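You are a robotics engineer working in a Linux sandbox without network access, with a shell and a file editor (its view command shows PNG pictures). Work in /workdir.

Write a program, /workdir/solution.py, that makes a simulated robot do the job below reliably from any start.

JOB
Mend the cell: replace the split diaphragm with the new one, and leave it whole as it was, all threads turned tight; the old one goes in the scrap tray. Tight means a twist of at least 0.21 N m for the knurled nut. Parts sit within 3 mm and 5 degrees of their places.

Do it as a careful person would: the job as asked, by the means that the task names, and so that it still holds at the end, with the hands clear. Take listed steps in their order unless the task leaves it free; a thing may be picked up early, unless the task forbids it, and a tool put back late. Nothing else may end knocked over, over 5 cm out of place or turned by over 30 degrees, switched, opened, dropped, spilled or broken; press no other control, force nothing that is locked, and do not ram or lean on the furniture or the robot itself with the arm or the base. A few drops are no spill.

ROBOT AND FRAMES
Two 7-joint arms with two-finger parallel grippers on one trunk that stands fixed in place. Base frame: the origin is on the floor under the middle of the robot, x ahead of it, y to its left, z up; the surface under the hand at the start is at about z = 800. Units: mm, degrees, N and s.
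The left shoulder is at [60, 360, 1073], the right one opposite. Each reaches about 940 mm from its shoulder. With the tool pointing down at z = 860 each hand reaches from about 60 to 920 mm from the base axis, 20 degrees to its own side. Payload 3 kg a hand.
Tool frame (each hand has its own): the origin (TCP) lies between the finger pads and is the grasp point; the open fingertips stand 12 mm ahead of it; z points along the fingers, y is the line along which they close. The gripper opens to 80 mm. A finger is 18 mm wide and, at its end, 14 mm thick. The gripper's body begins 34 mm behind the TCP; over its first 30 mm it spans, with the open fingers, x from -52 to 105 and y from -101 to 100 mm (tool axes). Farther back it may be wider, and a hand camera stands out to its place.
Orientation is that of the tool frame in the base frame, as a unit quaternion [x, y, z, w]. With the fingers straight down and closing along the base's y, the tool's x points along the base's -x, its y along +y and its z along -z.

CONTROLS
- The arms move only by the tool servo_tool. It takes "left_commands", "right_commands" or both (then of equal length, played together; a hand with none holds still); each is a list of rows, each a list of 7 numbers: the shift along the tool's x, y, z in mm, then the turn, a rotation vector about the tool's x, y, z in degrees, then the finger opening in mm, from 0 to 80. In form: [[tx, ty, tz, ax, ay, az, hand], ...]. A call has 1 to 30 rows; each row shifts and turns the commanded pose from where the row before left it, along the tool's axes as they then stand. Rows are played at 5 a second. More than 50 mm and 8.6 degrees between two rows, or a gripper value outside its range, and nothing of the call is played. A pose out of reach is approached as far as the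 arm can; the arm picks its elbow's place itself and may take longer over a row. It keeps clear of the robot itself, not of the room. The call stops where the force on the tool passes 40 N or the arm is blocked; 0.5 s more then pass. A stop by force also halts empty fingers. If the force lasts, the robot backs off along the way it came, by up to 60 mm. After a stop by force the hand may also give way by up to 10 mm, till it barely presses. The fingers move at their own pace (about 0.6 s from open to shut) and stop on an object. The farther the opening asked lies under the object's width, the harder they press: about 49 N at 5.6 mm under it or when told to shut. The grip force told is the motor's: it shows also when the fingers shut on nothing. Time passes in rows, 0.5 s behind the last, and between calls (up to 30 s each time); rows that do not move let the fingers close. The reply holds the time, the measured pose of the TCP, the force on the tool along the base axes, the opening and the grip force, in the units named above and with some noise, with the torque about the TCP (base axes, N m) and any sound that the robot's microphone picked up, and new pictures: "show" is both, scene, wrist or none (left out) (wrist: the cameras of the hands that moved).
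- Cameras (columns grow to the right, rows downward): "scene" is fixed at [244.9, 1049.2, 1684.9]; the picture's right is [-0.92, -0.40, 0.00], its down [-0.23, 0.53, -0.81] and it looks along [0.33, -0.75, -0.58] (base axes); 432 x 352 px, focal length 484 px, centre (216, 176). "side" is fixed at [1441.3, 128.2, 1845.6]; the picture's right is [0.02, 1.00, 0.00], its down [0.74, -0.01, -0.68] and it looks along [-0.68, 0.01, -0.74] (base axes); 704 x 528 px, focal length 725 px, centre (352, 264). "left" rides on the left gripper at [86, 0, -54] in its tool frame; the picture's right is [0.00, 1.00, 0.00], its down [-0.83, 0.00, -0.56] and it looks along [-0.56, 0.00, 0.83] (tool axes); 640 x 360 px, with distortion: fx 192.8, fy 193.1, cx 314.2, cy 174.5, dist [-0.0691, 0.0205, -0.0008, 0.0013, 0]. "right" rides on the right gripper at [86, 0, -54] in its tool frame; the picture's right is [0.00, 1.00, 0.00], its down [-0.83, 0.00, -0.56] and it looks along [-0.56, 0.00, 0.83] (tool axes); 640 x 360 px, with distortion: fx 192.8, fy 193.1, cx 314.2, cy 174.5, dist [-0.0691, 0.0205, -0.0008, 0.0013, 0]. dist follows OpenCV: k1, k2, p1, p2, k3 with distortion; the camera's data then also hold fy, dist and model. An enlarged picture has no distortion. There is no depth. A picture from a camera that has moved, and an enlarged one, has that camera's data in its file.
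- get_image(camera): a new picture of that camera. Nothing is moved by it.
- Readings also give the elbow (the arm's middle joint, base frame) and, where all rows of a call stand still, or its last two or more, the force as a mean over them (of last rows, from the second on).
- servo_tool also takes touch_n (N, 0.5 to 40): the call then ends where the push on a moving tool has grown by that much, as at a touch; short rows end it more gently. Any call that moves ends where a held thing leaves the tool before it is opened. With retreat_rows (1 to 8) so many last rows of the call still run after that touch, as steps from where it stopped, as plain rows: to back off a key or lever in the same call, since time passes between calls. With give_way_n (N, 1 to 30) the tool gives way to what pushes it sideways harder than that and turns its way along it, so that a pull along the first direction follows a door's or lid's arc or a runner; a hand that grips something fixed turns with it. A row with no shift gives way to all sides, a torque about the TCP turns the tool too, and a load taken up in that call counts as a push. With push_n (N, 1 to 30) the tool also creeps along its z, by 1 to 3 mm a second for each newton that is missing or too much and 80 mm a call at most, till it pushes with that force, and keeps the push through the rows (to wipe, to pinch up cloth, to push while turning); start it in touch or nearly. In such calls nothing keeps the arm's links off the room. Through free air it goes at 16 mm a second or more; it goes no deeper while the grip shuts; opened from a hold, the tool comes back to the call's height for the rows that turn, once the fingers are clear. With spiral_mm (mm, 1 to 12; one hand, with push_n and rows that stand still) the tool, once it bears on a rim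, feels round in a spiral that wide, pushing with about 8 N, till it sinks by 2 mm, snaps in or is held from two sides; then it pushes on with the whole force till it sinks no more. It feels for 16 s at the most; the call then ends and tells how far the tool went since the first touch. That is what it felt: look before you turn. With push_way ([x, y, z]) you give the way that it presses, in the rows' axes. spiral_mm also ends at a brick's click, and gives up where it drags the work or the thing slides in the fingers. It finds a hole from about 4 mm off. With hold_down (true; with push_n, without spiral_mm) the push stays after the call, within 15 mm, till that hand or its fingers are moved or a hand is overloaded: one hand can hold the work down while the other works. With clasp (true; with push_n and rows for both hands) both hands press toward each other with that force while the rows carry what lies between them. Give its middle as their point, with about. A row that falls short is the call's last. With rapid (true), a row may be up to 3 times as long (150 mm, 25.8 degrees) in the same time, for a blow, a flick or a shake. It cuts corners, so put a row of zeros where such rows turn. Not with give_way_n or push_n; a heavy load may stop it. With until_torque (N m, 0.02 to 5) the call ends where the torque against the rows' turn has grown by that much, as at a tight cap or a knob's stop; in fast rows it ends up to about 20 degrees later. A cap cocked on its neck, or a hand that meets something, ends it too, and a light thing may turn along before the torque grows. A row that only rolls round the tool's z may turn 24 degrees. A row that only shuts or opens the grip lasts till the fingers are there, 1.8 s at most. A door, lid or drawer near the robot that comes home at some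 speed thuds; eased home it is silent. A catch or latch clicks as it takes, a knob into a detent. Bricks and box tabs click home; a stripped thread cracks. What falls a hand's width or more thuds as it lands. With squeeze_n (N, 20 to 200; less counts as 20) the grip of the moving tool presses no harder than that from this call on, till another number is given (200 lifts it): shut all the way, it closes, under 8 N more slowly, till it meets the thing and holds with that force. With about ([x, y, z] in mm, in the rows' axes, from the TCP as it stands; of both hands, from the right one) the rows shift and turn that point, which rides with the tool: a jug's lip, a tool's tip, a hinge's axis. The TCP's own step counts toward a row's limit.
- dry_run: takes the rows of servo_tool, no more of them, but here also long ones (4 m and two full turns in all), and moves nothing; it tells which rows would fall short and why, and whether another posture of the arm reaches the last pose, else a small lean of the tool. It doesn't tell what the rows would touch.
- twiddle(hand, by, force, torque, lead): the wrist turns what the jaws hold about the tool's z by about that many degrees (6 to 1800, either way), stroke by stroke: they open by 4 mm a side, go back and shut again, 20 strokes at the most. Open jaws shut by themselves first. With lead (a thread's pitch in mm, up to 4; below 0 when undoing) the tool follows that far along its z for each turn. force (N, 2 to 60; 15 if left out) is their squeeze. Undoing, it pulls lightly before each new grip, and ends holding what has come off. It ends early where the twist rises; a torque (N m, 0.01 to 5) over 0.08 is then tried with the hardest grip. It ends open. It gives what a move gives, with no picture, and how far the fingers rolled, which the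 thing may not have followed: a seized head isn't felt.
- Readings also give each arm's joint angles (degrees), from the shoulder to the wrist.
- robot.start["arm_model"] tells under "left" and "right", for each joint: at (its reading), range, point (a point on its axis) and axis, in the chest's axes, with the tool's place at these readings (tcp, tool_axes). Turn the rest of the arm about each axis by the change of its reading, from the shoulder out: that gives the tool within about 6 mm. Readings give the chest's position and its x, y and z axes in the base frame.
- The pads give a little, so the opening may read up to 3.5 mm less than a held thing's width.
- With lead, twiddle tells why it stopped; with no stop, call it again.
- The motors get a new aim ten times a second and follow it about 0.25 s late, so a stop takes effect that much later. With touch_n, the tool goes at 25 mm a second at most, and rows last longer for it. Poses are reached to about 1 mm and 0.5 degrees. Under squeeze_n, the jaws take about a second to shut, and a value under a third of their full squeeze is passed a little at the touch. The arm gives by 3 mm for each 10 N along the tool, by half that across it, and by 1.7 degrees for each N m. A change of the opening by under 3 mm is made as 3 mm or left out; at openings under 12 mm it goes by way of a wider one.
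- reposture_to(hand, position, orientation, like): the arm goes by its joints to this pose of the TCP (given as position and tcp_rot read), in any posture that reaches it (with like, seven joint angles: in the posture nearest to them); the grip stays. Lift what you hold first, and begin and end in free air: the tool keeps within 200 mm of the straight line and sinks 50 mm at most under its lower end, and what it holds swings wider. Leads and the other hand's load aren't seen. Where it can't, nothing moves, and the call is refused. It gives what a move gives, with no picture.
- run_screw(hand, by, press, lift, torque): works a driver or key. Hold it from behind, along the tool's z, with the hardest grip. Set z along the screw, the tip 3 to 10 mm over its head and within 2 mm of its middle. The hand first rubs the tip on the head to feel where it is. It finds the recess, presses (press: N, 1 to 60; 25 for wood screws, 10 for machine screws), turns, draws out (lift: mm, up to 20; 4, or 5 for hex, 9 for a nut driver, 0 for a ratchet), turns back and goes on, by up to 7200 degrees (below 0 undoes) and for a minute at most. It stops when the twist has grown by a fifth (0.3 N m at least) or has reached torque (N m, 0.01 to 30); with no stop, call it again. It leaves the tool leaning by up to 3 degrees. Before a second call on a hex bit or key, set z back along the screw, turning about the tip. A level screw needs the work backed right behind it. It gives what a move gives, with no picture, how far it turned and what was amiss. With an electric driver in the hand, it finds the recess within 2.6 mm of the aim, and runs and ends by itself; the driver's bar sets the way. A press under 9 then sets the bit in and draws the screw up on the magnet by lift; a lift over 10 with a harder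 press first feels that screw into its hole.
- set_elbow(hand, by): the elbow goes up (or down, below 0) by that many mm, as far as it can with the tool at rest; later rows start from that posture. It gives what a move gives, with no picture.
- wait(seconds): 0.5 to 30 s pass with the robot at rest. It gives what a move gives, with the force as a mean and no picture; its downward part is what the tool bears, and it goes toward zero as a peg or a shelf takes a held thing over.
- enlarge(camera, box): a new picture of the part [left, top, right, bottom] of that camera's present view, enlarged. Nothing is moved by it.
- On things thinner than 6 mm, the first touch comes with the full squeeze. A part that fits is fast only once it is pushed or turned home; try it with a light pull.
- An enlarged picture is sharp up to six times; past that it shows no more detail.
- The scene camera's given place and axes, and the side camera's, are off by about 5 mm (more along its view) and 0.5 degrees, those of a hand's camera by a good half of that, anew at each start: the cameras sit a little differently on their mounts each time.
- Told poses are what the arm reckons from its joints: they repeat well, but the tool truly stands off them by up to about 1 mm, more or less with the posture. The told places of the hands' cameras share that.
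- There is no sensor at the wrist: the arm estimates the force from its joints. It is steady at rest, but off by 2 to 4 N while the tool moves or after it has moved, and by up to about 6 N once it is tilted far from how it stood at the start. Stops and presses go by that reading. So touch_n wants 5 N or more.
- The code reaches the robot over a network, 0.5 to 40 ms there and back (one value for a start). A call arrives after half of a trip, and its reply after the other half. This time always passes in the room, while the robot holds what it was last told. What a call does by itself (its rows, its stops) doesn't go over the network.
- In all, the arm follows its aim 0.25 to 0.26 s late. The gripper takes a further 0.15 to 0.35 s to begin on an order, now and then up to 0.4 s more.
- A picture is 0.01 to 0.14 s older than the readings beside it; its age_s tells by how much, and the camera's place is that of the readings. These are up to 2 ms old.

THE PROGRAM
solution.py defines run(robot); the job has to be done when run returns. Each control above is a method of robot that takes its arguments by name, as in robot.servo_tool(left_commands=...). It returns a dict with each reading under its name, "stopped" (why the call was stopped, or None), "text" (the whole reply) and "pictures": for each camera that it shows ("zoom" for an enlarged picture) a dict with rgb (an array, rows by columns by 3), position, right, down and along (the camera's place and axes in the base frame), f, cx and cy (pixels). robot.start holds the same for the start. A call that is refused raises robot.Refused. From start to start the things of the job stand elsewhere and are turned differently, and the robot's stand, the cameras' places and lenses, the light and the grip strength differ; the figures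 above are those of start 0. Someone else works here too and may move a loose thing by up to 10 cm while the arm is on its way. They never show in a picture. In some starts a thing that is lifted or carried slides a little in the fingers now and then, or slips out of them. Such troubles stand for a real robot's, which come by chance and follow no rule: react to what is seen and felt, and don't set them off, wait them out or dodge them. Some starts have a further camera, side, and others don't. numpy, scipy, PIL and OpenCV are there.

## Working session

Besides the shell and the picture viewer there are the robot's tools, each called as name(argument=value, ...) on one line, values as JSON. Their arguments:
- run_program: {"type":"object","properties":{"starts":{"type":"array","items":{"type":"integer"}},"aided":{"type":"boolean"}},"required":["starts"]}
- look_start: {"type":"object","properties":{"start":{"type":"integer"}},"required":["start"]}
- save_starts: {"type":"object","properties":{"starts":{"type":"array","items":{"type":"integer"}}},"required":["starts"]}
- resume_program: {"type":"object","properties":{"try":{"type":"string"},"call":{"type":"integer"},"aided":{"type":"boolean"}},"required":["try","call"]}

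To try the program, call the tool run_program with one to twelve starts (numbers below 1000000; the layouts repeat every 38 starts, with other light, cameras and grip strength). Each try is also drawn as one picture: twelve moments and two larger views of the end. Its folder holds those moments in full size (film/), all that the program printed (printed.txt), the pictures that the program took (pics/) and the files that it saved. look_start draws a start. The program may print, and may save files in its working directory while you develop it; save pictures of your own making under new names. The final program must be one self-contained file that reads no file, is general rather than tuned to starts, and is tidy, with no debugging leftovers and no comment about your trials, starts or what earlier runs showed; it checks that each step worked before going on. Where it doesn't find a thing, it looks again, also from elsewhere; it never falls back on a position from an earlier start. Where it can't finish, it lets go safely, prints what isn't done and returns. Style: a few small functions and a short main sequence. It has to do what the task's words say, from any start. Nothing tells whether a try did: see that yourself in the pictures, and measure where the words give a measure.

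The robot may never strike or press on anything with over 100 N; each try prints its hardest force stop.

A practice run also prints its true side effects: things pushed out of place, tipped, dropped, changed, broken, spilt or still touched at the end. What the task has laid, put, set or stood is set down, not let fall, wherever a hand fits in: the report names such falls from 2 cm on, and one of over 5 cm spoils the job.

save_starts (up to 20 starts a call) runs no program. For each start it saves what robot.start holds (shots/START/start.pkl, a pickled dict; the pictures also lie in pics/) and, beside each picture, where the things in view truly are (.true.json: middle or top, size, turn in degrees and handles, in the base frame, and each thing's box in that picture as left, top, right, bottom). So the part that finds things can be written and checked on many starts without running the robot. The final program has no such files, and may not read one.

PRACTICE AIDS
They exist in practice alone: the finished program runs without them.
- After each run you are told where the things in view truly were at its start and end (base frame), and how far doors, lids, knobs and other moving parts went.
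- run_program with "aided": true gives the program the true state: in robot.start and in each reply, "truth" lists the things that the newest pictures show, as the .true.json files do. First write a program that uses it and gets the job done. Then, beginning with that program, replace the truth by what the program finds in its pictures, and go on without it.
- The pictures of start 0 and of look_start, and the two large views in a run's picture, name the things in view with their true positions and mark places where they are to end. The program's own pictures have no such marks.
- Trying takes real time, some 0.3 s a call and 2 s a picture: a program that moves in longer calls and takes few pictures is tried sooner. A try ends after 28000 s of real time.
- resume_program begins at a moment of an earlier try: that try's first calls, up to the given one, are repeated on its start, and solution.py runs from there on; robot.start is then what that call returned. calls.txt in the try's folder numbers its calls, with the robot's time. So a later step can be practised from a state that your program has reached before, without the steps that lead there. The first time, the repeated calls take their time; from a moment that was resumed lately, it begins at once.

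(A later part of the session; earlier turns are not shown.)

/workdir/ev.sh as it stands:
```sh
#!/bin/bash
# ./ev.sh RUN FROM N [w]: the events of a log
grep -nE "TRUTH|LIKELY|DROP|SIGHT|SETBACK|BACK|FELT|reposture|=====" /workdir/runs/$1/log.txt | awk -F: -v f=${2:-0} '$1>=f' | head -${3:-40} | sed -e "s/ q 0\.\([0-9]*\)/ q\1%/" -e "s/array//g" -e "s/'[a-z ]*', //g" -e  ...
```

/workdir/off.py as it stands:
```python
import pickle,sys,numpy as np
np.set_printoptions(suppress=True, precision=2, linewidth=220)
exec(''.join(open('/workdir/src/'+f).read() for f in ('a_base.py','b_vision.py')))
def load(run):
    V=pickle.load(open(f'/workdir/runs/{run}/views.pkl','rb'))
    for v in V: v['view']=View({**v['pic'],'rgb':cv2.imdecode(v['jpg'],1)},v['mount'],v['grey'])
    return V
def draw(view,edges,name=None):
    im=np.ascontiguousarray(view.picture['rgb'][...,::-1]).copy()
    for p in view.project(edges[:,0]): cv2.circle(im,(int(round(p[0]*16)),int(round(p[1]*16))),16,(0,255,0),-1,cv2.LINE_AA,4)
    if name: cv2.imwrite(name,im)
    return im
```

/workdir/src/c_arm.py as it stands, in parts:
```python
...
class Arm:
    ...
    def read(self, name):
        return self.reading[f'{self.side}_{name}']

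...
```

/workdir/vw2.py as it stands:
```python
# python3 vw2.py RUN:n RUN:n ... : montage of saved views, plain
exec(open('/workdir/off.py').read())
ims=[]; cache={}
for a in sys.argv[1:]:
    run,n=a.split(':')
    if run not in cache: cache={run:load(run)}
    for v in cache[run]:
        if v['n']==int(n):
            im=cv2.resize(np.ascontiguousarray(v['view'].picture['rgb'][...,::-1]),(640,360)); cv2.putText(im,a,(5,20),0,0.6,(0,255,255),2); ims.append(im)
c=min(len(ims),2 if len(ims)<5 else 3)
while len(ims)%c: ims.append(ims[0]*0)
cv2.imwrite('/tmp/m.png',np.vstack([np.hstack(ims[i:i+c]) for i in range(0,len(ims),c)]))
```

run_program(starts=[21,22,24,25,31,0,2,7,9,12,20,37], aided=true)

```text
start 21: the program ran to its end; ended at 2144 s after 836 calls; force stops 0; side effects: diaphragm split on the floor; diaphragm split was dropped, not set down; picture: runs/036_start21/film.png
truly, at the start (base frame, mm): new diaphragm middle [490.0, 70.0, 805.0], turned 50.0 degrees; clamp flange middle [687.0, 75.0, 869.0], turned -90.0 degrees; knurled nut middle [727.0, 75.0, 876.0], turned -90.0 degrees; knurled nut middle [646.0, 28.0, 876.0], turned -90.0 degrees; knurled nut middle [647.0, 122.0, 876.0], turned -90.0 degrees; split diaphragm middle [673.0, 75.0, 852.0], turned -90.0 degrees; scrap tray top [698.0, -143.0, 803.0], turned -118.0 degrees; scrap tray middle [698.0, -143.0, 815.0], turned -118.0 degrees; leaflet middle [955.0, 177.0, 933.0], turned -94.0 degrees
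truly, at the end (base frame, mm): new diaphragm middle [490.0, 70.0, 805.0], turned 50.0 degrees; clamp flange middle [627.0, 324.0, 810.0], turned -93.0 degrees; knurled nut middle [584.0, 226.0, 810.0], turned -132.0 degrees; knurled nut middle [653.0, 226.0, 810.0], turned -150.0 degrees; knurled nut middle [720.0, 419.0, 813.0], turned -2.0 degrees; scrap tray top [704.0, -149.0, 803.0], turned -118.0 degrees; retest tray middle [601.0, -570.0, 817.0], turned -92.0 degrees
A try to lay the nut aside failed: the nut slipped out of the fingers.
A try to scrap the split diaphragm failed: the split diaphragm slipped out of the fingers.
A try to scrap the split diaphragm failed: the split diaphragm slipped out of the fingers.
A try to scrap the split diaphragm failed: the split diaphragm slipped out of the fingers.
A try to scrap the split diaphragm failed: the split diaphragm slipped out of the fingers.
A try to scrap the split diaphragm failed: the split diaphragm is nowhere to be seen.
A try to scrap the split diaphragm failed: the split diaphragm is nowhere to be seen.
A try to scrap the split diaphragm failed: the split diaphragm is nowhere to be seen.
A try to scrap the split diaphragm failed: the split diaphragm is nowhere to be seen.
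A try to scrap the split diaphragm failed: the split diaphragm is nowhere to be seen.
A try to scrap the split diaphragm failed: the split diaphragm is nowhere to be seen.
Not done: scrap the split diaphragm, and all steps after it.

start 22: the program ran to its end; ended at 1097 s after 512 calls; force stops 0; side effects: none; picture: runs/036_start22/film.png
truly, at the start (base frame, mm): new diaphragm middle [505.0, -74.0, 805.0], turned 134.0 degrees; clamp flange middle [656.0, 77.0, 869.0], turned -92.0 degrees; knurled nut middle [697.0, 76.0, 876.0], turned -92.0 degrees; knurled nut middle [615.0, 31.0, 876.0], turned -92.0 degrees; knurled nut middle [617.0, 125.0, 876.0], turned -92.0 degrees; split diaphragm middle [643.0, 77.0, 852.0], turned -92.0 degrees; scrap tray top [671.0, -132.0, 803.0], turned -163.0 degrees; scrap tray middle [671.0, -132.0, 815.0], turned -163.0 degrees
truly, at the end (base frame, mm): new diaphragm middle [643.0, 77.0, 852.0], turned -92.0 degrees; clamp flange middle [657.0, 77.0, 869.0], turned -92.0 degrees; knurled nut middle [825.0, 492.0, 813.0], turned 63.0 degrees; knurled nut middle [592.0, 297.0, 810.0], turned -114.0 degrees; knurled nut middle [573.0, 227.0, 810.0], turned -139.0 degrees; split diaphragm middle [671.0, -131.0, 809.0], turned -110.0 degrees; scrap tray top [672.0, -132.0, 803.0], turned -163.0 degrees; retest tray middle [555.0, -566.0, 817.0], turned -94.0 degrees
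A try to lay the nut aside failed: the nut slipped out of the fingers.
A try to fit the new diaphragm failed: the new diaphragm slipped out of the fingers.
A try to fit the new diaphragm failed: the new diaphragm slipped out of the fingers.
A try to fit the new diaphragm failed: the new diaphragm slipped out of the fingers.
A try to fit the new diaphragm failed: the new diaphragm slipped out of the fingers.
A try to fit the new diaphragm failed: the new diaphragm slipped out of the fingers.
A try to fit the new diaphragm failed: the fingers missed the new diaphragm.
A try to fit the new diaphragm failed: the fingers missed the new diaphragm.
A try to screw a nut on failed: no hand gets at the tumbled nut.
A try to screw a nut on failed: no hand gets at the tumbled nut.
A try to screw a nut on failed: no hand gets at the tumbled nut.
A try to screw a nut on failed: the nut slipped out of the fingers.
A try to screw a nut on failed: no hand gets at the tumbled nut.
A try to screw a nut on failed: no hand gets at the tumbled nut.
A try to screw a nut on failed: no hand gets at the tumbled nut.
A try to screw a nut on failed: no hand gets at the tumbled nut.
A try to screw a nut on failed: no hand gets at the tumbled nut.
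A try to screw a nut on failed: no hand gets at the tumbled nut.
Not done: screw a nut on, and all steps after it.

start 24: the program ran to its end; ended at 1231 s after 689 calls; force stops 0; side effects: none; picture: runs/036_start24/film.png
truly, at the start (base frame, mm): new diaphragm middle [685.0, 56.0, 805.0], turned -45.0 degrees; clamp flange middle [796.0, 234.0, 869.0], turned -87.0 degrees; knurled nut middle [836.0, 236.0, 876.0], turned -87.0 degrees; knurled nut middle [758.0, 186.0, 876.0], turned -87.0 degrees; knurled nut middle [753.0, 279.0, 876.0], turned -87.0 degrees; split diaphragm middle [782.0, 234.0, 852.0], turned -87.0 degrees; scrap tray top [779.0, -97.0, 803.0], turned -87.0 degrees
truly, at the end (base frame, mm): new diaphragm middle [782.0, 234.0, 852.0], turned -20.0 degrees; clamp flange middle [796.0, 235.0, 869.0], turned -87.0 degrees; knurled nut middle [836.0, 236.0, 876.0], turned -57.0 degrees; knurled nut middle [758.0, 186.0, 876.0], turned -127.0 degrees; knurled nut middle [753.0, 279.0, 876.0], turned 46.0 degrees; split diaphragm middle [779.0, -96.0, 809.0], turned -113.0 degrees; scrap tray top [779.0, -97.0, 803.0], turned -87.0 degrees
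truly, parts that move: lab balance tare button slides from 0 (shut) to 2 (open) mm: -0 at the start, -0 to -0 on the way, -0 at the end
A try to undo a nut failed: the nut slipped out of the fingers.
A try to undo a nut failed: the nut slipped out of the fingers.
A try to undo a nut failed: the nut slipped out of the fingers.
A try to scrap the split diaphragm failed: the split diaphragm does not come free.
A try to screw a nut on failed: the nut slipped out of the fingers.
A nut is tight: it withstood 0.43 N m.
A nut is tight: it withstood 0.45 N m.
A nut is tight: it withstood 0.35 N m.
The cell is mended.

start 25: the program ran to its end; ended at 1177 s after 640 calls; force stops 0; side effects: none; picture: runs/036_start25/film.png
truly, at the start (base frame, mm): new diaphragm middle [541.0, -110.0, 805.0], turned -116.0 degrees; clamp flange middle [704.0, 174.0, 869.0], turned -92.0 degrees; knurled nut middle [744.0, 173.0, 876.0], turned -92.0 degrees; knurled nut middle [662.0, 129.0, 876.0], turned -92.0 degrees; knurled nut middle [665.0, 222.0, 876.0], turned -92.0 degrees; split diaphragm middle [690.0, 175.0, 852.0], turned -92.0 degrees; scrap tray top [687.0, -49.0, 803.0], turned 54.0 degrees; scrap tray middle [687.0, -49.0, 815.0], turned 54.0 degrees; leaflet middle [937.0, 161.0, 933.0], turned -102.0 degrees
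truly, at the end (base frame, mm): new diaphragm middle [690.0, 175.0, 852.0], turned -71.0 degrees; clamp flange middle [683.0, 164.0, 869.0], turned 148.0 degrees; knurled nut middle [744.0, 173.0, 876.0], turned -72.0 degrees; knurled nut middle [662.0, 129.0, 876.0], turned -72.0 degrees; knurled nut middle [665.0, 222.0, 876.0], turned -63.0 degrees; split diaphragm middle [688.0, -51.0, 809.0], turned 32.0 degrees; scrap tray top [688.0, -51.0, 803.0], turned 53.0 degrees; retest tray middle [597.0, -467.0, 817.0], turned -94.0 degrees
truly, parts that move: lab balance tare button slides from 0 (shut) to 2 (open) mm: -0 at the start, -0 to -0 on the way, -0 at the end
A try to lay the nut aside failed: the nut slipped out of the fingers.
A try to lift the flange off failed: the flange slipped out of the fingers.
A try to scrap the split diaphragm failed: the split diaphragm slipped out of the fingers.
A try to scrap the split diaphragm failed: the split diaphragm slipped out of the fingers.
A try to scrap the split diaphragm failed: the split diaphragm slipped out of the fingers.
A try to scrap the split diaphragm failed: the split diaphragm slipped out of the fingers.
A nut is tight: it withstood 0.45 N m.
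A nut is tight: it withstood 0.54 N m.
A nut is tight: it withstood 0.56 N m.
The cell is mended.

start 31: the program ran to its end; ended at 1328 s after 786 calls; force stops 0; side effects: none; picture: runs/036_start31/film.png
truly, at the start (base frame, mm): new diaphragm middle [681.0, -168.0, 805.0], turned 151.0 degrees; clamp flange middle [640.0, -22.0, 869.0], turned -95.0 degrees; knurled nut middle [680.0, -26.0, 876.0], turned -95.0 degrees; knurled nut middle [596.0, -65.0, 876.0], turned -95.0 degrees; knurled nut middle [604.0, 28.0, 876.0], turned -95.0 degrees; split diaphragm middle [627.0, -21.0, 852.0], turned -95.0 degrees; scrap tray top [525.0, -289.0, 803.0], turned -90.0 degrees; scrap tray middle [525.0, -289.0, 815.0], turned -90.0 degrees
truly, at the end (base frame, mm): new diaphragm middle [627.0, -20.0, 852.0], turned -133.0 degrees; clamp flange middle [639.0, -23.0, 869.0], turned -95.0 degrees; knurled nut middle [680.0, -26.0, 876.0], turned -162.0 degrees; knurled nut middle [596.0, -65.0, 876.0], turned -70.0 degrees; knurled nut middle [604.0, 28.0, 876.0], turned -73.0 degrees; split diaphragm middle [525.0, -289.0, 809.0], turned -93.0 degrees; scrap tray top [526.0, -289.0, 803.0], turned -90.0 degrees; retest tray middle [501.0, -657.0, 817.0], turned -97.0 degrees; scrap tray middle [526.0, -289.0, 815.0], turned -90.0 degrees
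A try to undo a nut failed: the nut slipped out of the fingers.
A try to lift the flange off failed: the flange slipped out of the fingers.
A try to fit the new diaphragm failed: the new diaphragm slipped out of the fingers.
A try to fit the new diaphragm failed: the new diaphragm slipped out of the fingers.
A try to fit the new diaphragm failed: the new diaphragm does not come free.
A try to fit the new diaphragm failed: the new diaphragm slipped out of the fingers.
A try to fit the new diaphragm failed: the new diaphragm slipped out of the fingers.
A try to fit the new diaphragm failed: the new diaphragm slipped out of the fingers.
A nut is tight: it withstood 0.44 N m.
A nut is tight: it withstood 0.46 N m.
A try to tighten a nut failed: a nut does not come tight.
A nut is tight: it withstood 0.41 N m.
The cell is mended.

start 0: the program ran to its end; ended at 1202 s after 679 calls; force stops 0; side effects: none; picture: runs/036_start0/film.png
truly, at the start (base frame, mm): new diaphragm middle [762.0, 31.0, 805.0], turned 168.0 degrees; clamp flange middle [742.0, 154.0, 869.0], turned -93.0 degrees; knurled nut middle [783.0, 152.0, 876.0], turned -93.0 degrees; knurled nut middle [700.0, 109.0, 876.0], turned -93.0 degrees; knurled nut middle [705.0, 203.0, 876.0], turned -93.0 degrees; split diaphragm middle [729.0, 155.0, 852.0], turned -93.0 degrees; scrap tray top [590.0, -39.0, 803.0], turned 157.0 degrees; scrap tray middle [590.0, -39.0, 815.0], turned 157.0 degrees
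truly, at the end (base frame, mm): new diaphragm middle [729.0, 155.0, 852.0], turned -116.0 degrees; clamp flange middle [724.0, 167.0, 869.0], turned 27.0 degrees; knurled nut middle [783.0, 152.0, 876.0], turned -65.0 degrees; knurled nut middle [700.0, 109.0, 876.0], turned -74.0 degrees; knurled nut middle [705.0, 203.0, 876.0], turned 53.0 degrees; split diaphragm middle [589.0, -37.0, 809.0], turned -121.0 degrees; scrap tray top [590.0, -34.0, 803.0], turned 157.0 degrees; retest tray middle [624.0, -486.0, 817.0], turned -95.0 degrees
truly, parts that move: lab balance tare button slides from 0 (shut) to 2 (open) mm: -0 at the start, -0 to -0 on the way, -0 at the end
A try to lay the nut aside failed: the nut slipped out of the fingers.
A try to lay the nut aside failed: the nut slipped out of the fingers.
A try to lift the flange off failed: the flange slipped out of the fingers.
A try to lift the flange off failed: the flange is not where it was expected.
A try to scrap the split diaphragm failed: the split diaphragm is not where it was expected.
A try to scrap the split diaphragm failed: the split diaphragm slipped out of the fingers.
A try to fit the new diaphragm failed: the new diaphragm does not come free.
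A try to fit the flange failed: the flange slipped out of the fingers.
A try to fit the flange failed: the flange slipped out of the fingers.
A nut is tight: it withstood 0.53 N m.
A nut is tight: it withstood 0.43 N m.
A nut is tight: it withstood 0.38 N m.
The cell is mended.

start 2: the program ran to its end; ended at 1101 s after 626 calls; force stops 0; side effects: none; picture: runs/036_start2/film.png
truly, at the start (base frame, mm): new diaphragm middle [672.0, 82.0, 805.0], turned 119.0 degrees; clamp flange middle [771.0, 225.0, 869.0], turned -83.0 degrees; knurled nut middle [811.0, 230.0, 876.0], turned -83.0 degrees; knurled nut middle [737.0, 174.0, 876.0], turned -83.0 degrees; knurled nut middle [726.0, 266.0, 876.0], turned -83.0 degrees; split diaphragm middle [758.0, 223.0, 852.0], turned -83.0 degrees; scrap tray top [787.0, -46.0, 803.0], turned -178.0 degrees; scrap tray middle [787.0, -46.0, 815.0], turned -178.0 degrees
truly, at the end (base frame, mm): new diaphragm middle [757.0, 223.0, 852.0], turned 98.0 degrees; clamp flange middle [772.0, 224.0, 869.0], turned -83.0 degrees; knurled nut middle [811.0, 230.0, 876.0], turned -48.0 degrees; knurled nut middle [737.0, 174.0, 876.0], turned -61.0 degrees; knurled nut middle [726.0, 266.0, 876.0], turned 4.0 degrees; split diaphragm middle [786.0, -46.0, 809.0], turned -66.0 degrees; scrap tray top [788.0, -47.0, 803.0], turned -178.0 degrees
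A try to lay the nut aside failed: the nut slipped out of the fingers.
A try to lay the nut aside failed: the nut slipped out of the fingers.
A try to lay the nut aside failed: the nut slipped out of the fingers.
A try to fit the new diaphragm failed: the new diaphragm slipped out of the fingers.
A try to fit the flange failed: the flange slipped out of the fingers.
A try to fit the flange failed: the flange slipped out of the fingers.
A nut is tight: it withstood 0.40 N m.
A nut is tight: it withstood 0.47 N m.
A nut is tight: it withstood 0.46 N m.
The cell is mended.

start 7: the program ran to its end; ended at 2804 s after 1044 calls; force stops 0; side effects: none; picture: runs/036_start7/film.png
truly, at the start (base frame, mm): new diaphragm middle [864.0, 149.0, 805.0], turned 16.0 degrees; clamp flange middle [796.0, 294.0, 869.0], turned -83.0 degrees; knurled nut middle [836.0, 299.0, 876.0], turned -83.0 degrees; knurled nut middle [761.0, 243.0, 876.0], turned -83.0 degrees; knurled nut middle [750.0, 336.0, 876.0], turned -83.0 degrees; split diaphragm middle [782.0, 293.0, 852.0], turned -83.0 degrees; scrap tray top [692.0, 34.0, 803.0], turned -20.0 degrees; scrap tray middle [692.0, 34.0, 815.0], turned -20.0 degrees
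truly, at the end (base frame, mm): 
A try to lay the nut aside failed: the nut slipped out of the fingers.
A try to lift the flange off failed: the flange slipped out of the fingers.
A try to lift the flange off failed: the flange slipped out of the fingers.
A try to lift the flange off failed: the flange is nowhere to be seen.
A try to lift the flange off failed: the flange is nowhere to be seen.
A try to lift the flange off failed: the flange is nowhere to be seen.
A try to lift the flange off failed: the flange is nowhere to be seen.
A try to lift the flange off failed: the flange is nowhere to be seen.
A try to lift the flange off failed: the flange is nowhere to be seen.
A try to lift the flange off failed: the flange is nowhere to be seen.
A try to lift the flange off failed: the flange is nowhere to be seen.
Not done: lift the flange off, and all steps after it.

start 9: the program ran to its end; ended at 1378 s after 803 calls; force stops 0; side effects: none; picture: runs/036_start9/film.png
truly, at the start (base frame, mm): new diaphragm middle [784.0, -139.0, 805.0], turned 30.0 degrees; clamp flange middle [763.0, 44.0, 869.0], turned -93.0 degrees; knurled nut middle [804.0, 42.0, 876.0], turned -93.0 degrees; knurled nut middle [720.0, -1.0, 876.0], turned -93.0 degrees; knurled nut middle [725.0, 93.0, 876.0], turned -93.0 degrees; split diaphragm middle [750.0, 45.0, 852.0], turned -93.0 degrees; scrap tray top [712.0, -284.0, 803.0], turned -93.0 degrees; scrap tray middle [712.0, -284.0, 815.0], turned -93.0 degrees
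truly, at the end (base frame, mm): new diaphragm middle [749.0, 45.0, 852.0], turned 87.0 degrees; clamp flange middle [763.0, 44.0, 869.0], turned -93.0 degrees; knurled nut middle [804.0, 42.0, 876.0], turned 6.0 degrees; knurled nut middle [720.0, -1.0, 876.0], turned 125.0 degrees; knurled nut middle [725.0, 93.0, 876.0], turned -63.0 degrees; split diaphragm middle [714.0, -284.0, 809.0], turned -98.0 degrees; scrap tray top [712.0, -284.0, 803.0], turned -93.0 degrees; retest tray middle [644.0, -596.0, 817.0], turned -95.0 degrees
truly, parts that move: lab balance tare button slides from 0 (shut) to 2 (open) mm: -0 at the start, -0 to -0 on the way, -0 at the end
A try to lay the nut aside failed: the nut slipped out of the fingers.
A try to lift the flange off failed: the flange slipped out of the fingers.
A try to fit the new diaphragm failed: the new diaphragm does not sit right.
A try to fit the flange failed: the flange slipped out of the fingers.
A try to fit the flange failed: the flange slipped out of the fingers.
A try to screw a nut on failed: the nut slipped out of the fingers.
A try to screw a nut on failed: the nut slipped out of the fingers.
A try to tighten a nut failed: a nut does not come tight.
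A nut is tight: it withstood 0.42 N m.
A nut is tight: it withstood 0.37 N m.
A nut is tight: it withstood 0.43 N m.
The cell is mended.

start 12: the program ran to its end; ended at 1016 s after 616 calls; force stops 0; side effects: none; picture: runs/036_start12/film.png
truly, at the start (base frame, mm): new diaphragm middle [667.0, -98.0, 805.0], turned 60.0 degrees; clamp flange middle [645.0, 67.0, 869.0], turned -87.0 degrees; knurled nut middle [686.0, 69.0, 876.0], turned -87.0 degrees; knurled nut middle [607.0, 18.0, 876.0], turned -87.0 degrees; knurled nut middle [603.0, 112.0, 876.0], turned -87.0 degrees; split diaphragm middle [632.0, 66.0, 852.0], turned -87.0 degrees; scrap tray top [506.0, -115.0, 803.0], turned 64.0 degrees; scrap tray middle [506.0, -115.0, 815.0], turned 64.0 degrees; leaflet middle [832.0, 136.0, 933.0], turned -87.0 degrees
truly, at the end (base frame, mm): new diaphragm middle [632.0, 67.0, 852.0], turned 93.0 degrees; clamp flange middle [645.0, 67.0, 869.0], turned -87.0 degrees; knurled nut middle [686.0, 69.0, 876.0], turned 117.0 degrees; knurled nut middle [607.0, 18.0, 876.0], turned -26.0 degrees; knurled nut middle [603.0, 112.0, 876.0], turned -30.0 degrees; split diaphragm middle [506.0, -114.0, 809.0], turned -119.0 degrees; scrap tray top [506.0, -115.0, 803.0], turned 64.0 degrees; retest tray middle [590.0, -581.0, 817.0], turned -89.0 degrees
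A try to undo a nut failed: the nut slipped out of the fingers.
A try to lay the nut aside failed: the nut slipped out of the fingers.
A try to tighten a nut failed: a nut does not come tight.
A nut is tight: it withstood 0.42 N m.
A nut is tight: it withstood 0.43 N m.
A nut is tight: it withstood 0.42 N m.
The cell is mended.

start 20: the program ran to its end; ended at 1437 s after 754 calls; force stops 0; side effects: none; picture: runs/036_start20/film.png
truly, at the start (base frame, mm): new diaphragm middle [683.0, 108.0, 805.0], turned 130.0 degrees; clamp flange middle [761.0, 234.0, 869.0], turned -88.0 degrees; knurled nut middle [802.0, 235.0, 876.0], turned -88.0 degrees; knurled nut middle [723.0, 185.0, 876.0], turned -88.0 degrees; knurled nut middle [719.0, 279.0, 876.0], turned -88.0 degrees; scrap tray top [813.0, 44.0, 803.0], turned -6.0 degrees; scrap tray middle [813.0, 44.0, 815.0], turned -6.0 degrees; retest tray middle [706.0, -414.0, 817.0], turned -90.0 degrees
truly, at the end (base frame, mm): new diaphragm middle [747.0, 233.0, 852.0], turned 63.0 degrees; clamp flange middle [762.0, 233.0, 869.0], turned -87.0 degrees; knurled nut middle [802.0, 235.0, 876.0], turned 50.0 degrees; knurled nut middle [723.0, 185.0, 876.0], turned -65.0 degrees; knurled nut middle [719.0, 279.0, 876.0], turned -61.0 degrees; split diaphragm middle [813.0, 44.0, 809.0], turned -70.0 degrees; scrap tray top [814.0, 43.0, 803.0], turned -6.0 degrees
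A try to lay the nut aside failed: the nut slipped out of the fingers.
A try to lift the flange off failed: the flange slipped out of the fingers.
A try to screw a nut on failed: the nut slipped out of the fingers.
A try to screw a nut on failed: the nut slipped out of the fingers.
A try to screw a nut on failed: the nut slipped out of the fingers.
A try to screw a nut on failed: the nut slipped out of the fingers.
A try to screw a nut on failed: the nut is not where it was expected.
A try to screw a nut on failed: the nut is not where it was expected.
A try to screw a nut on failed: the nut is not where it was expected.
A try to screw a nut on failed: the nut slipped out of the fingers.
A try to screw a nut on failed: the nut slipped out of the fingers.
A nut is tight: it withstood 0.40 N m.
A nut is tight: it withstood 0.36 N m.
A nut is tight: it withstood 0.39 N m.
The cell is mended.

start 37: the program ran to its end; ended at 811 s after 387 calls; force stops 0; side effects: none; picture: runs/036_start37/film.png
truly, at the start (base frame, mm): new diaphragm middle [604.0, -85.0, 805.0], turned -174.0 degrees; clamp flange middle [745.0, -4.0, 869.0], turned -96.0 degrees; knurled nut middle [786.0, -9.0, 876.0], turned -96.0 degrees; knurled nut middle [700.0, -46.0, 876.0], turned -96.0 degrees; knurled nut middle [711.0, 46.0, 876.0], turned -96.0 degrees; split diaphragm middle [732.0, -3.0, 852.0], turned -96.0 degrees; scrap tray top [704.0, -287.0, 803.0], turned 12.0 degrees; scrap tray middle [704.0, -287.0, 815.0], turned 12.0 degrees
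truly, at the end (base frame, mm): new diaphragm middle [604.0, -85.0, 805.0], turned -174.0 degrees; clamp flange middle [688.0, 172.0, 829.0], turned -93.0 degrees; knurled nut middle [628.0, 147.0, 810.0], turned -30.0 degrees; knurled nut middle [593.0, 87.0, 810.0], turned -134.0 degrees; knurled nut middle [699.0, 150.0, 812.0], turned -163.0 degrees; split diaphragm middle [721.0, -302.0, 809.0], turned -177.0 degrees; scrap tray top [704.0, -286.0, 803.0], turned 12.0 degrees; retest tray middle [591.0, -636.0, 817.0], turned -98.0 degrees
truly, parts that move: lab balance tare button slides from 0 (shut) to 2 (open) mm: -0 at the start, -0 to -0 on the way, -0 at the end
A try to lift the flange off failed: the flange slipped out of the fingers.
A try to scrap the split diaphragm failed: the split diaphragm slipped out of the fingers.
A try to scrap the split diaphragm failed: no hand gets at the tumbled split diaphragm.
A try to scrap the split diaphragm failed: no hand gets at the tumbled split diaphragm.
A try to scrap the split diaphragm failed: no hand gets at the tumbled split diaphragm.
A try to scrap the split diaphragm failed: the split diaphragm is not where it was expected.
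A try to scrap the split diaphragm failed: no hand gets at the tumbled split diaphragm.
A try to scrap the split diaphragm failed: no hand gets at the tumbled split diaphragm.
A try to scrap the split diaphragm failed: no hand gets at the tumbled split diaphragm.
A try to scrap the split diaphragm failed: no hand gets at the tumbled split diaphragm.
A try to scrap the split diaphragm failed: the split diaphragm slipped out of the fingers.
Not done: scrap the split diaphragm, and all steps after it.
```

```bash
cd /workdir; cat > tw.py <<'EOF'
import re,sys,numpy as np
for run in sys.argv[1:]:
    log=open(f'runs/{run}/log.txt').read()
    for part in log.split('===== tighten a nut')[1:]:
        segs=part.split("{'squeeze_n': 200}")
        for pre,seg in zip(segs,segs[1:]):
            f=lambda s:re.findall(r'T \[([^\]]*)\] o ([\d.]+) ([\d.]+) j',s)
            I=[float(t.split(',')[2]) for t,o,g in f(pre)[-8:]]; T=[]
            for t,o,g in f(seg):
                if float(o)>30: break
                T.append(float(t.split(',')[2]))
            T=np.array(T[1:])-np.mean(I)
            print(run[9:],'idle %.2f sd %.2f'%(np.mean(I),np.std(I)),'n',len(T),'mean %.2f'%T.mean(),'best3 %.2f'%np.convolve(T,[1/3]*3,'valid').max(),'grip',f(seg)[1][2], ' '.join('%d'%round(100*t) for t in T[:34]) if len(T)>45 else '')
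EOF
python3 tw.py $(cd runs; ls -d 036_*)
```

```text
0 idle -0.28 sd 0.06 n 15 mean 0.34 best3 0.67 grip 42.8 
0 idle -0.14 sd 0.06 n 25 mean 0.13 best3 0.49 grip 41.0 
0 idle -0.14 sd 0.03 n 25 mean 0.15 best3 0.40 grip 48.1 
12 idle 0.03 sd 0.07 n 68 mean 0.04 best3 0.18 grip 31.2 8 17 5 1 27 -1 9 12 -5 -1 -9 -11 7 4 -5 -1 -3 -16 -18 1 -3 0 -10 -3 2 13 14 12 26 0 18 21 7 -4
12 idle 0.03 sd 0.10 n 27 mean 0.17 best3 0.46 grip 29.5 
12 idle 0.09 sd 0.05 n 23 mean 0.23 best3 0.45 grip 35.6 
12 idle 0.04 sd 0.08 n 11 mean 0.33 best3 0.48 grip 35.4 
2 idle 0.16 sd 0.07 n 21 mean 0.24 best3 0.43 grip 33.4 
2 idle 0.08 sd 0.03 n 8 mean 0.47 best3 0.51 grip 39.1 
2 idle 0.10 sd 0.06 n 14 mean 0.31 best3 0.58 grip 40.4 
20 idle 0.10 sd 0.09 n 24 mean 0.23 best3 0.44 grip 35.0 
20 idle 0.08 sd 0.06 n 15 mean 0.24 best3 0.38 grip 39.5 
20 idle 0.09 sd 0.06 n 17 mean 0.27 best3 0.44 grip 33.5 
24 idle -0.20 sd 0.05 n 16 mean 0.27 best3 0.53 grip 33.1 
24 idle -0.22 sd 0.03 n 14 mean 0.30 best3 0.49 grip 38.2 
24 idle -0.18 sd 0.04 n 34 mean 0.17 best3 0.35 grip 35.6 
25 idle 0.03 sd 0.07 n 18 mean 0.28 best3 0.58 grip 38.3 
25 idle -0.07 sd 0.10 n 14 mean 0.38 best3 0.69 grip 44.7 
25 idle -0.11 sd 0.07 n 13 mean 0.40 best3 0.75 grip 37.8 
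31 idle -0.03 sd 0.09 n 18 mean 0.28 best3 0.47 grip 44.3 
31 idle 0.03 sd 0.03 n 34 mean 0.17 best3 0.47 grip 37.0 
31 idle -0.01 sd 0.07 n 68 mean -0.03 best3 0.06 grip 44.3 -11 -6 -9 -8 1 0 -17 -6 -8 -6 7 -2 -12 2 2 -5 -5 -2 3 -2 6 -4 -2 -2 7 -13 -4 -4 3 -3 -1 -1 2 -13
31 idle -0.04 sd 0.08 n 31 mean 0.14 best3 0.49 grip 44.5 
9 idle 0.15 sd 0.06 n 31 mean 0.13 best3 0.40 grip 30.9 
9 idle 0.13 sd 0.04 n 28 mean 0.21 best3 0.46 grip 35.6 
9 idle 0.11 sd 0.04 n 12 mean 0.29 best3 0.42 grip 31.8 
9 idle 0.15 sd 0.06 n 19 mean 0.27 best3 0.46 grip 35.7 
```

```bash
cd /workdir && e() { ./ev.sh $1 $(grep -n "===== $2" runs/$1/log.txt | head -1 | cut -d: -f1) 200 190 | grep -vE "LIKELY" | head -$3; }; e 036_start25 "lift the fl" 9; e 036_start0 "lift the fl" 14;  e 036_start7 "lift the fl" 12;
```

```text
178: 350 ===== lift the flange off call 172
181: 366 SIGHT #175 flange 1 near [690 174 879] -> OK mid [690 174 868] tilt [0 165] yaw -2 q68% e13 [[704,174,869],0]
188: 378 DROP flange at [8 205 916]
191: 379 SETBACK the flange slipped out of the fingers
195: 384 TRUTH [[707,372,820],16]
199: 390 SIGHT #191 flange 2 near [698 368 817] -> OK mid [694 368 821] tilt [16 -102] yaw 15 q79% e21 rival 11 8 [[707,372,820],16]
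200: 390 ===== scrap the split diaphragm call 191
204: 406 SIGHT #196 split diaphragm 1 near [690 174 858] -> OK mid [690 174 852] tilt [1 175] yaw -2 q88% e7 [[690,175,852],0]
210: 414 DROP split diaphragm at [0 -0 870]
185: 374 ===== lift the flange off call 177
188: 378 SIGHT #180 flange 1 near [729 154 879] -> OK mid [728 154 868] tilt [0 -160] yaw -3 q63% e12 [[742,154,869],0]
195: 388 DROP flange at [8 45 917]
198: 390 SETBACK the flange slipped out of the fingers
202: 395 TRUTH [[770,194,859],18]
206: 401 SIGHT #196 flange 2 near [795 199 817] -> NONE mid [817 196 833] tilt [27 174] yaw -64 q18% e5 rival 10 3 [[770,194,859],18]
209: 414 SIGHT #200 flange 2 near [745 196 872] -> OK mid [756 194 861] tilt [18 -127] yaw 239 q81% e22 rival 23 9 [[770,194,859],18]
212: 425 SIGHT #203 flange 1 near [758 197 871] -> OK mid [756 194 860] tilt [18 -127] yaw 239 q79% e15 [[770,194,859],18]
226: 451 TRUTH [[432,63,810],0]
231: 458 SIGHT #222 flange 2 near [424 51 817] -> OK mid [430 50 810] tilt [0 167] yaw -35 q83% e22 rival 27 0 [[432,63,810],0]
234: 468 SIGHT #225 flange 1 near [430 50 821] -> NONE mid [442 41 810] tilt [0 -149] yaw -37 q12% e2 []
235: 468 SETBACK the flange is not where it was expected
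239: 473 TRUTH [[469,111,810],0]
243: 480 SIGHT #233 flange 2 near [469 97 817] -> OK mid [468 97 811] tilt [0 145] yaw -32 q82% e22 rival 34 0 [[469,111,810],0]
177: 345 ===== lift the flange off call 171
180: 360 SIGHT #174 flange 1 near [782 292 879] -> OK mid [782 292 868] tilt [0 12] yaw 7 q58% e11 []
187: 371 DROP flange at [-33 65 917]
190: 372 SETBACK the flange slipped out of the fingers
194: 378 TRUTH []
198: 383 SIGHT #190 flange 2 near [736 345 872] -> OK mid [745 341 856] tilt [19 -53] yaw 32 q78% e20 rival 23 11 []
201: 394 SIGHT #193 flange 1 near [742 343 866] -> OK mid [744 341 856] tilt [19 -53] yaw 32 q77% e14 []
208: 405 DROP flange at [-88 -2 920]
211: 407 SETBACK the flange slipped out of the fingers
215: 412 TRUTH []
219: 418 SIGHT #209 flange 2 near [593 252 817] -> NONE mid [592 252 823] tilt [1 28] yaw 65 q51% e13 rival 27 2 []
223: 431 SIGHT #214 flange 2 near [857 154 817] -> NONE mid [858 154 813] tilt [4 -73] yaw 10 q23% e6 rival 44 0 []
```

```bash
cd /workdir && e() { ./ev.sh $1 $(grep -n "===== $2" runs/$1/log.txt | head -1 | cut -d: -f1) 200 190 | grep -vE "LIKELY" | sed 's/split diaphragm/old/' | head -$3; }; e 036_start21 "scrap" 22 | grep -E "DROP|TRUTH"; echo; e 036_start37 "scrap" 24; echo; grep -E "DROP nut" -A12 runs/036_start22/log.txt | grep -E "DROP|TRUTH" | head -3; e 036_start22 "screw" 16; grep leaflet runs/036_start22/log.txt
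```

```text
206: 411 DROP old at [15 -121 909]
212: 423 TRUTH [[490,70,805],0,[720,-83,826],120]
216: 428 TRUTH [[490,70,805],0,[720,-83,826],120]
228: 473 TRUTH [[490,70,805],0,[720,-83,826],120]
242: 519 TRUTH [[490,70,805],0,[720,-83,826],120]
254: 562 TRUTH [[490,70,805],0,[720,-83,826],120]

240: 420 ===== scrap the old call 233
245: 441 SIGHT #239 old 1 near [732 -2 858] -> OK mid [732 -2 852] tilt [1 -145] yaw -6 q91% e8 [[732,-3,852],0]
252: 452 DROP old at [-24 -260 909]
255: 454 SETBACK the old slipped out of the fingers
257: 456 TRUTH [[604,-85,805],0,[721,-299,809],180]
262: 468 TRUTH [[604,-85,805],0,[721,-299,809],180]
268: 482 SIGHT #260 old 2 near [721 -298 807] -> OK mid [721 -299 806] tilt [174 -98] yaw -17 q80% e13 rival 2 9 [[721,-299,809],180]
269: 482 SETBACK no hand gets at the tumbled old
271: 492 TRUTH [[604,-85,805],0,[721,-299,809],180]
276: 503 TRUTH [[604,-85,805],0,[721,-299,809],180]
283: 518 SIGHT #274 old 2 near [721 -298 807] -> OK mid [720 -298 807] tilt [169 174] yaw -17 q80% e13 rival 163 10 [[721,-299,809],180]
284: 518 SETBACK no hand gets at the tumbled old
287: 530 TRUTH [[604,-85,805],0,[721,-299,809],180]
292: 541 TRUTH [[604,-85,805],0,[721,-299,809],180]
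298: 554 SIGHT #288 old 2 near [721 -298 807] -> OK mid [720 -299 808] tilt [179 21] yaw -17 q86% e14 rival 2 9 [[721,-299,809],180]
299: 554 SETBACK no hand gets at the tumbled old
301: 565 TRUTH [[604,-85,805],0,[721,-299,809],180]
306: 576 TRUTH [[604,-85,805],0,[721,-299,809],180]
313: 590 SIGHT #302 old 2 near [723 -298 807] -> OK mid [720 -299 807] tilt [169 -174] yaw 183 q80% e13 rival 164 9 [[721,-299,809],180]
317: 605 SIGHT #306 old 1 near [721 -298 802] -> NONE mid [719 -298 806] tilt [169 -175] yaw 183 q0% e0 [[721,-299,809],180]
318: 605 SETBACK the old is not where it was expected
320: 609 TRUTH [[604,-85,805],0,[721,-299,809],180]
325: 621 TRUTH [[604,-85,805],0,[721,-299,809],180]
331: 634 SIGHT #319 old 2 near [721 -298 807] -> OK mid [721 -299 808] tilt [179 18] yaw 183 q85% e14 rival 2 9 [[721,-299,809],180]

 155.2 DROP nut at [ 22.97  36.54 930.  ]
 162.0 TRUTH [('knurled n', [824.0, 494.0, 813.0], 90), ('knurled n', [615.0, 31.0, 876.0], 0), ('knurled n', [617.0, 125.0, 876.0], 0)]
 911.3 DROP nut at [178.47 414.54 918.8 ]
431: 802 ===== screw a nut on call 411
432: 802 SETBACK no hand gets at the tumbled nut
436: 808 TRUTH [[824,494,813],90,[592,297,810],0,[573,227,810],0]
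441: 821 SIGHT #420 nut 2 near [818 493 816] -> OK mid [824 494 813] tilt [90 153] yaw 156 q74% e15 rival 88 6 [[824,494,813],90]
442: 821 SETBACK no hand gets at the tumbled nut
446: 836 TRUTH [[824,494,813],90,[592,297,810],0,[573,227,810],0]
452: 850 SIGHT #430 nut 2 near [818 493 816] -> OK mid [824 494 813] tilt [89 153] yaw 503 q75% e15 rival 88 6 [[824,494,813],90]
453: 850 SETBACK no hand gets at the tumbled nut
457: 866 TRUTH [[824,494,813],90,[592,297,810],0,[573,227,810],0]
462: 878 SIGHT #439 nut 2 near [818 493 816] -> OK mid [824 494 812] tilt [90 153] yaw 503 q72% e14 rival 90 6 [[824,494,813],90]
466: 901 SIGHT #443 nut 1 near [833 489 812] -> OK mid [824 494 813] tilt [90 154] yaw 503 q81% e8 [[824,494,813],90]
473: 911 DROP nut at [178 414 918]
476: 913 SETBACK the nut slipped out of the fingers
481: 924 TRUTH [[825,492,813],90,[592,297,810],0,[573,227,810],0]
486: 937 SIGHT #461 nut 2 near [818 490 816] -> OK mid [824 491 812] tilt [90 153] yaw 163 q75% e15 rival 90 7 [[825,492,813],90]
487: 937 SETBACK no hand gets at the tumbled nut
  64.8 tray [ 672.39 -132.79  830.      0.      0.     16.26] leaflet [854.39 210.09 800.     0.     0.    -3.  ] new [505.41 -73.84 811.54  -1.9   -0.32 238.42] level 0.39999999999997726
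```

```bash
cd /workdir && python3 vw2.py 036_start7:209 036_start37:$(grep -m1 -oP "SIGHT #\K\d+(?= split diaphragm 2)" runs/036_start37/log.txt) 036_start22:$(grep -oP "LIKELY #\K\d+(?= nut)" runs/036_start22/log.txt | tail -1) 036_start22:$(grep -oP "SIGHT #\K\d+(?= nut 2)" runs/036_start22/log.txt | tail -1)
```

```text
(no output)
```

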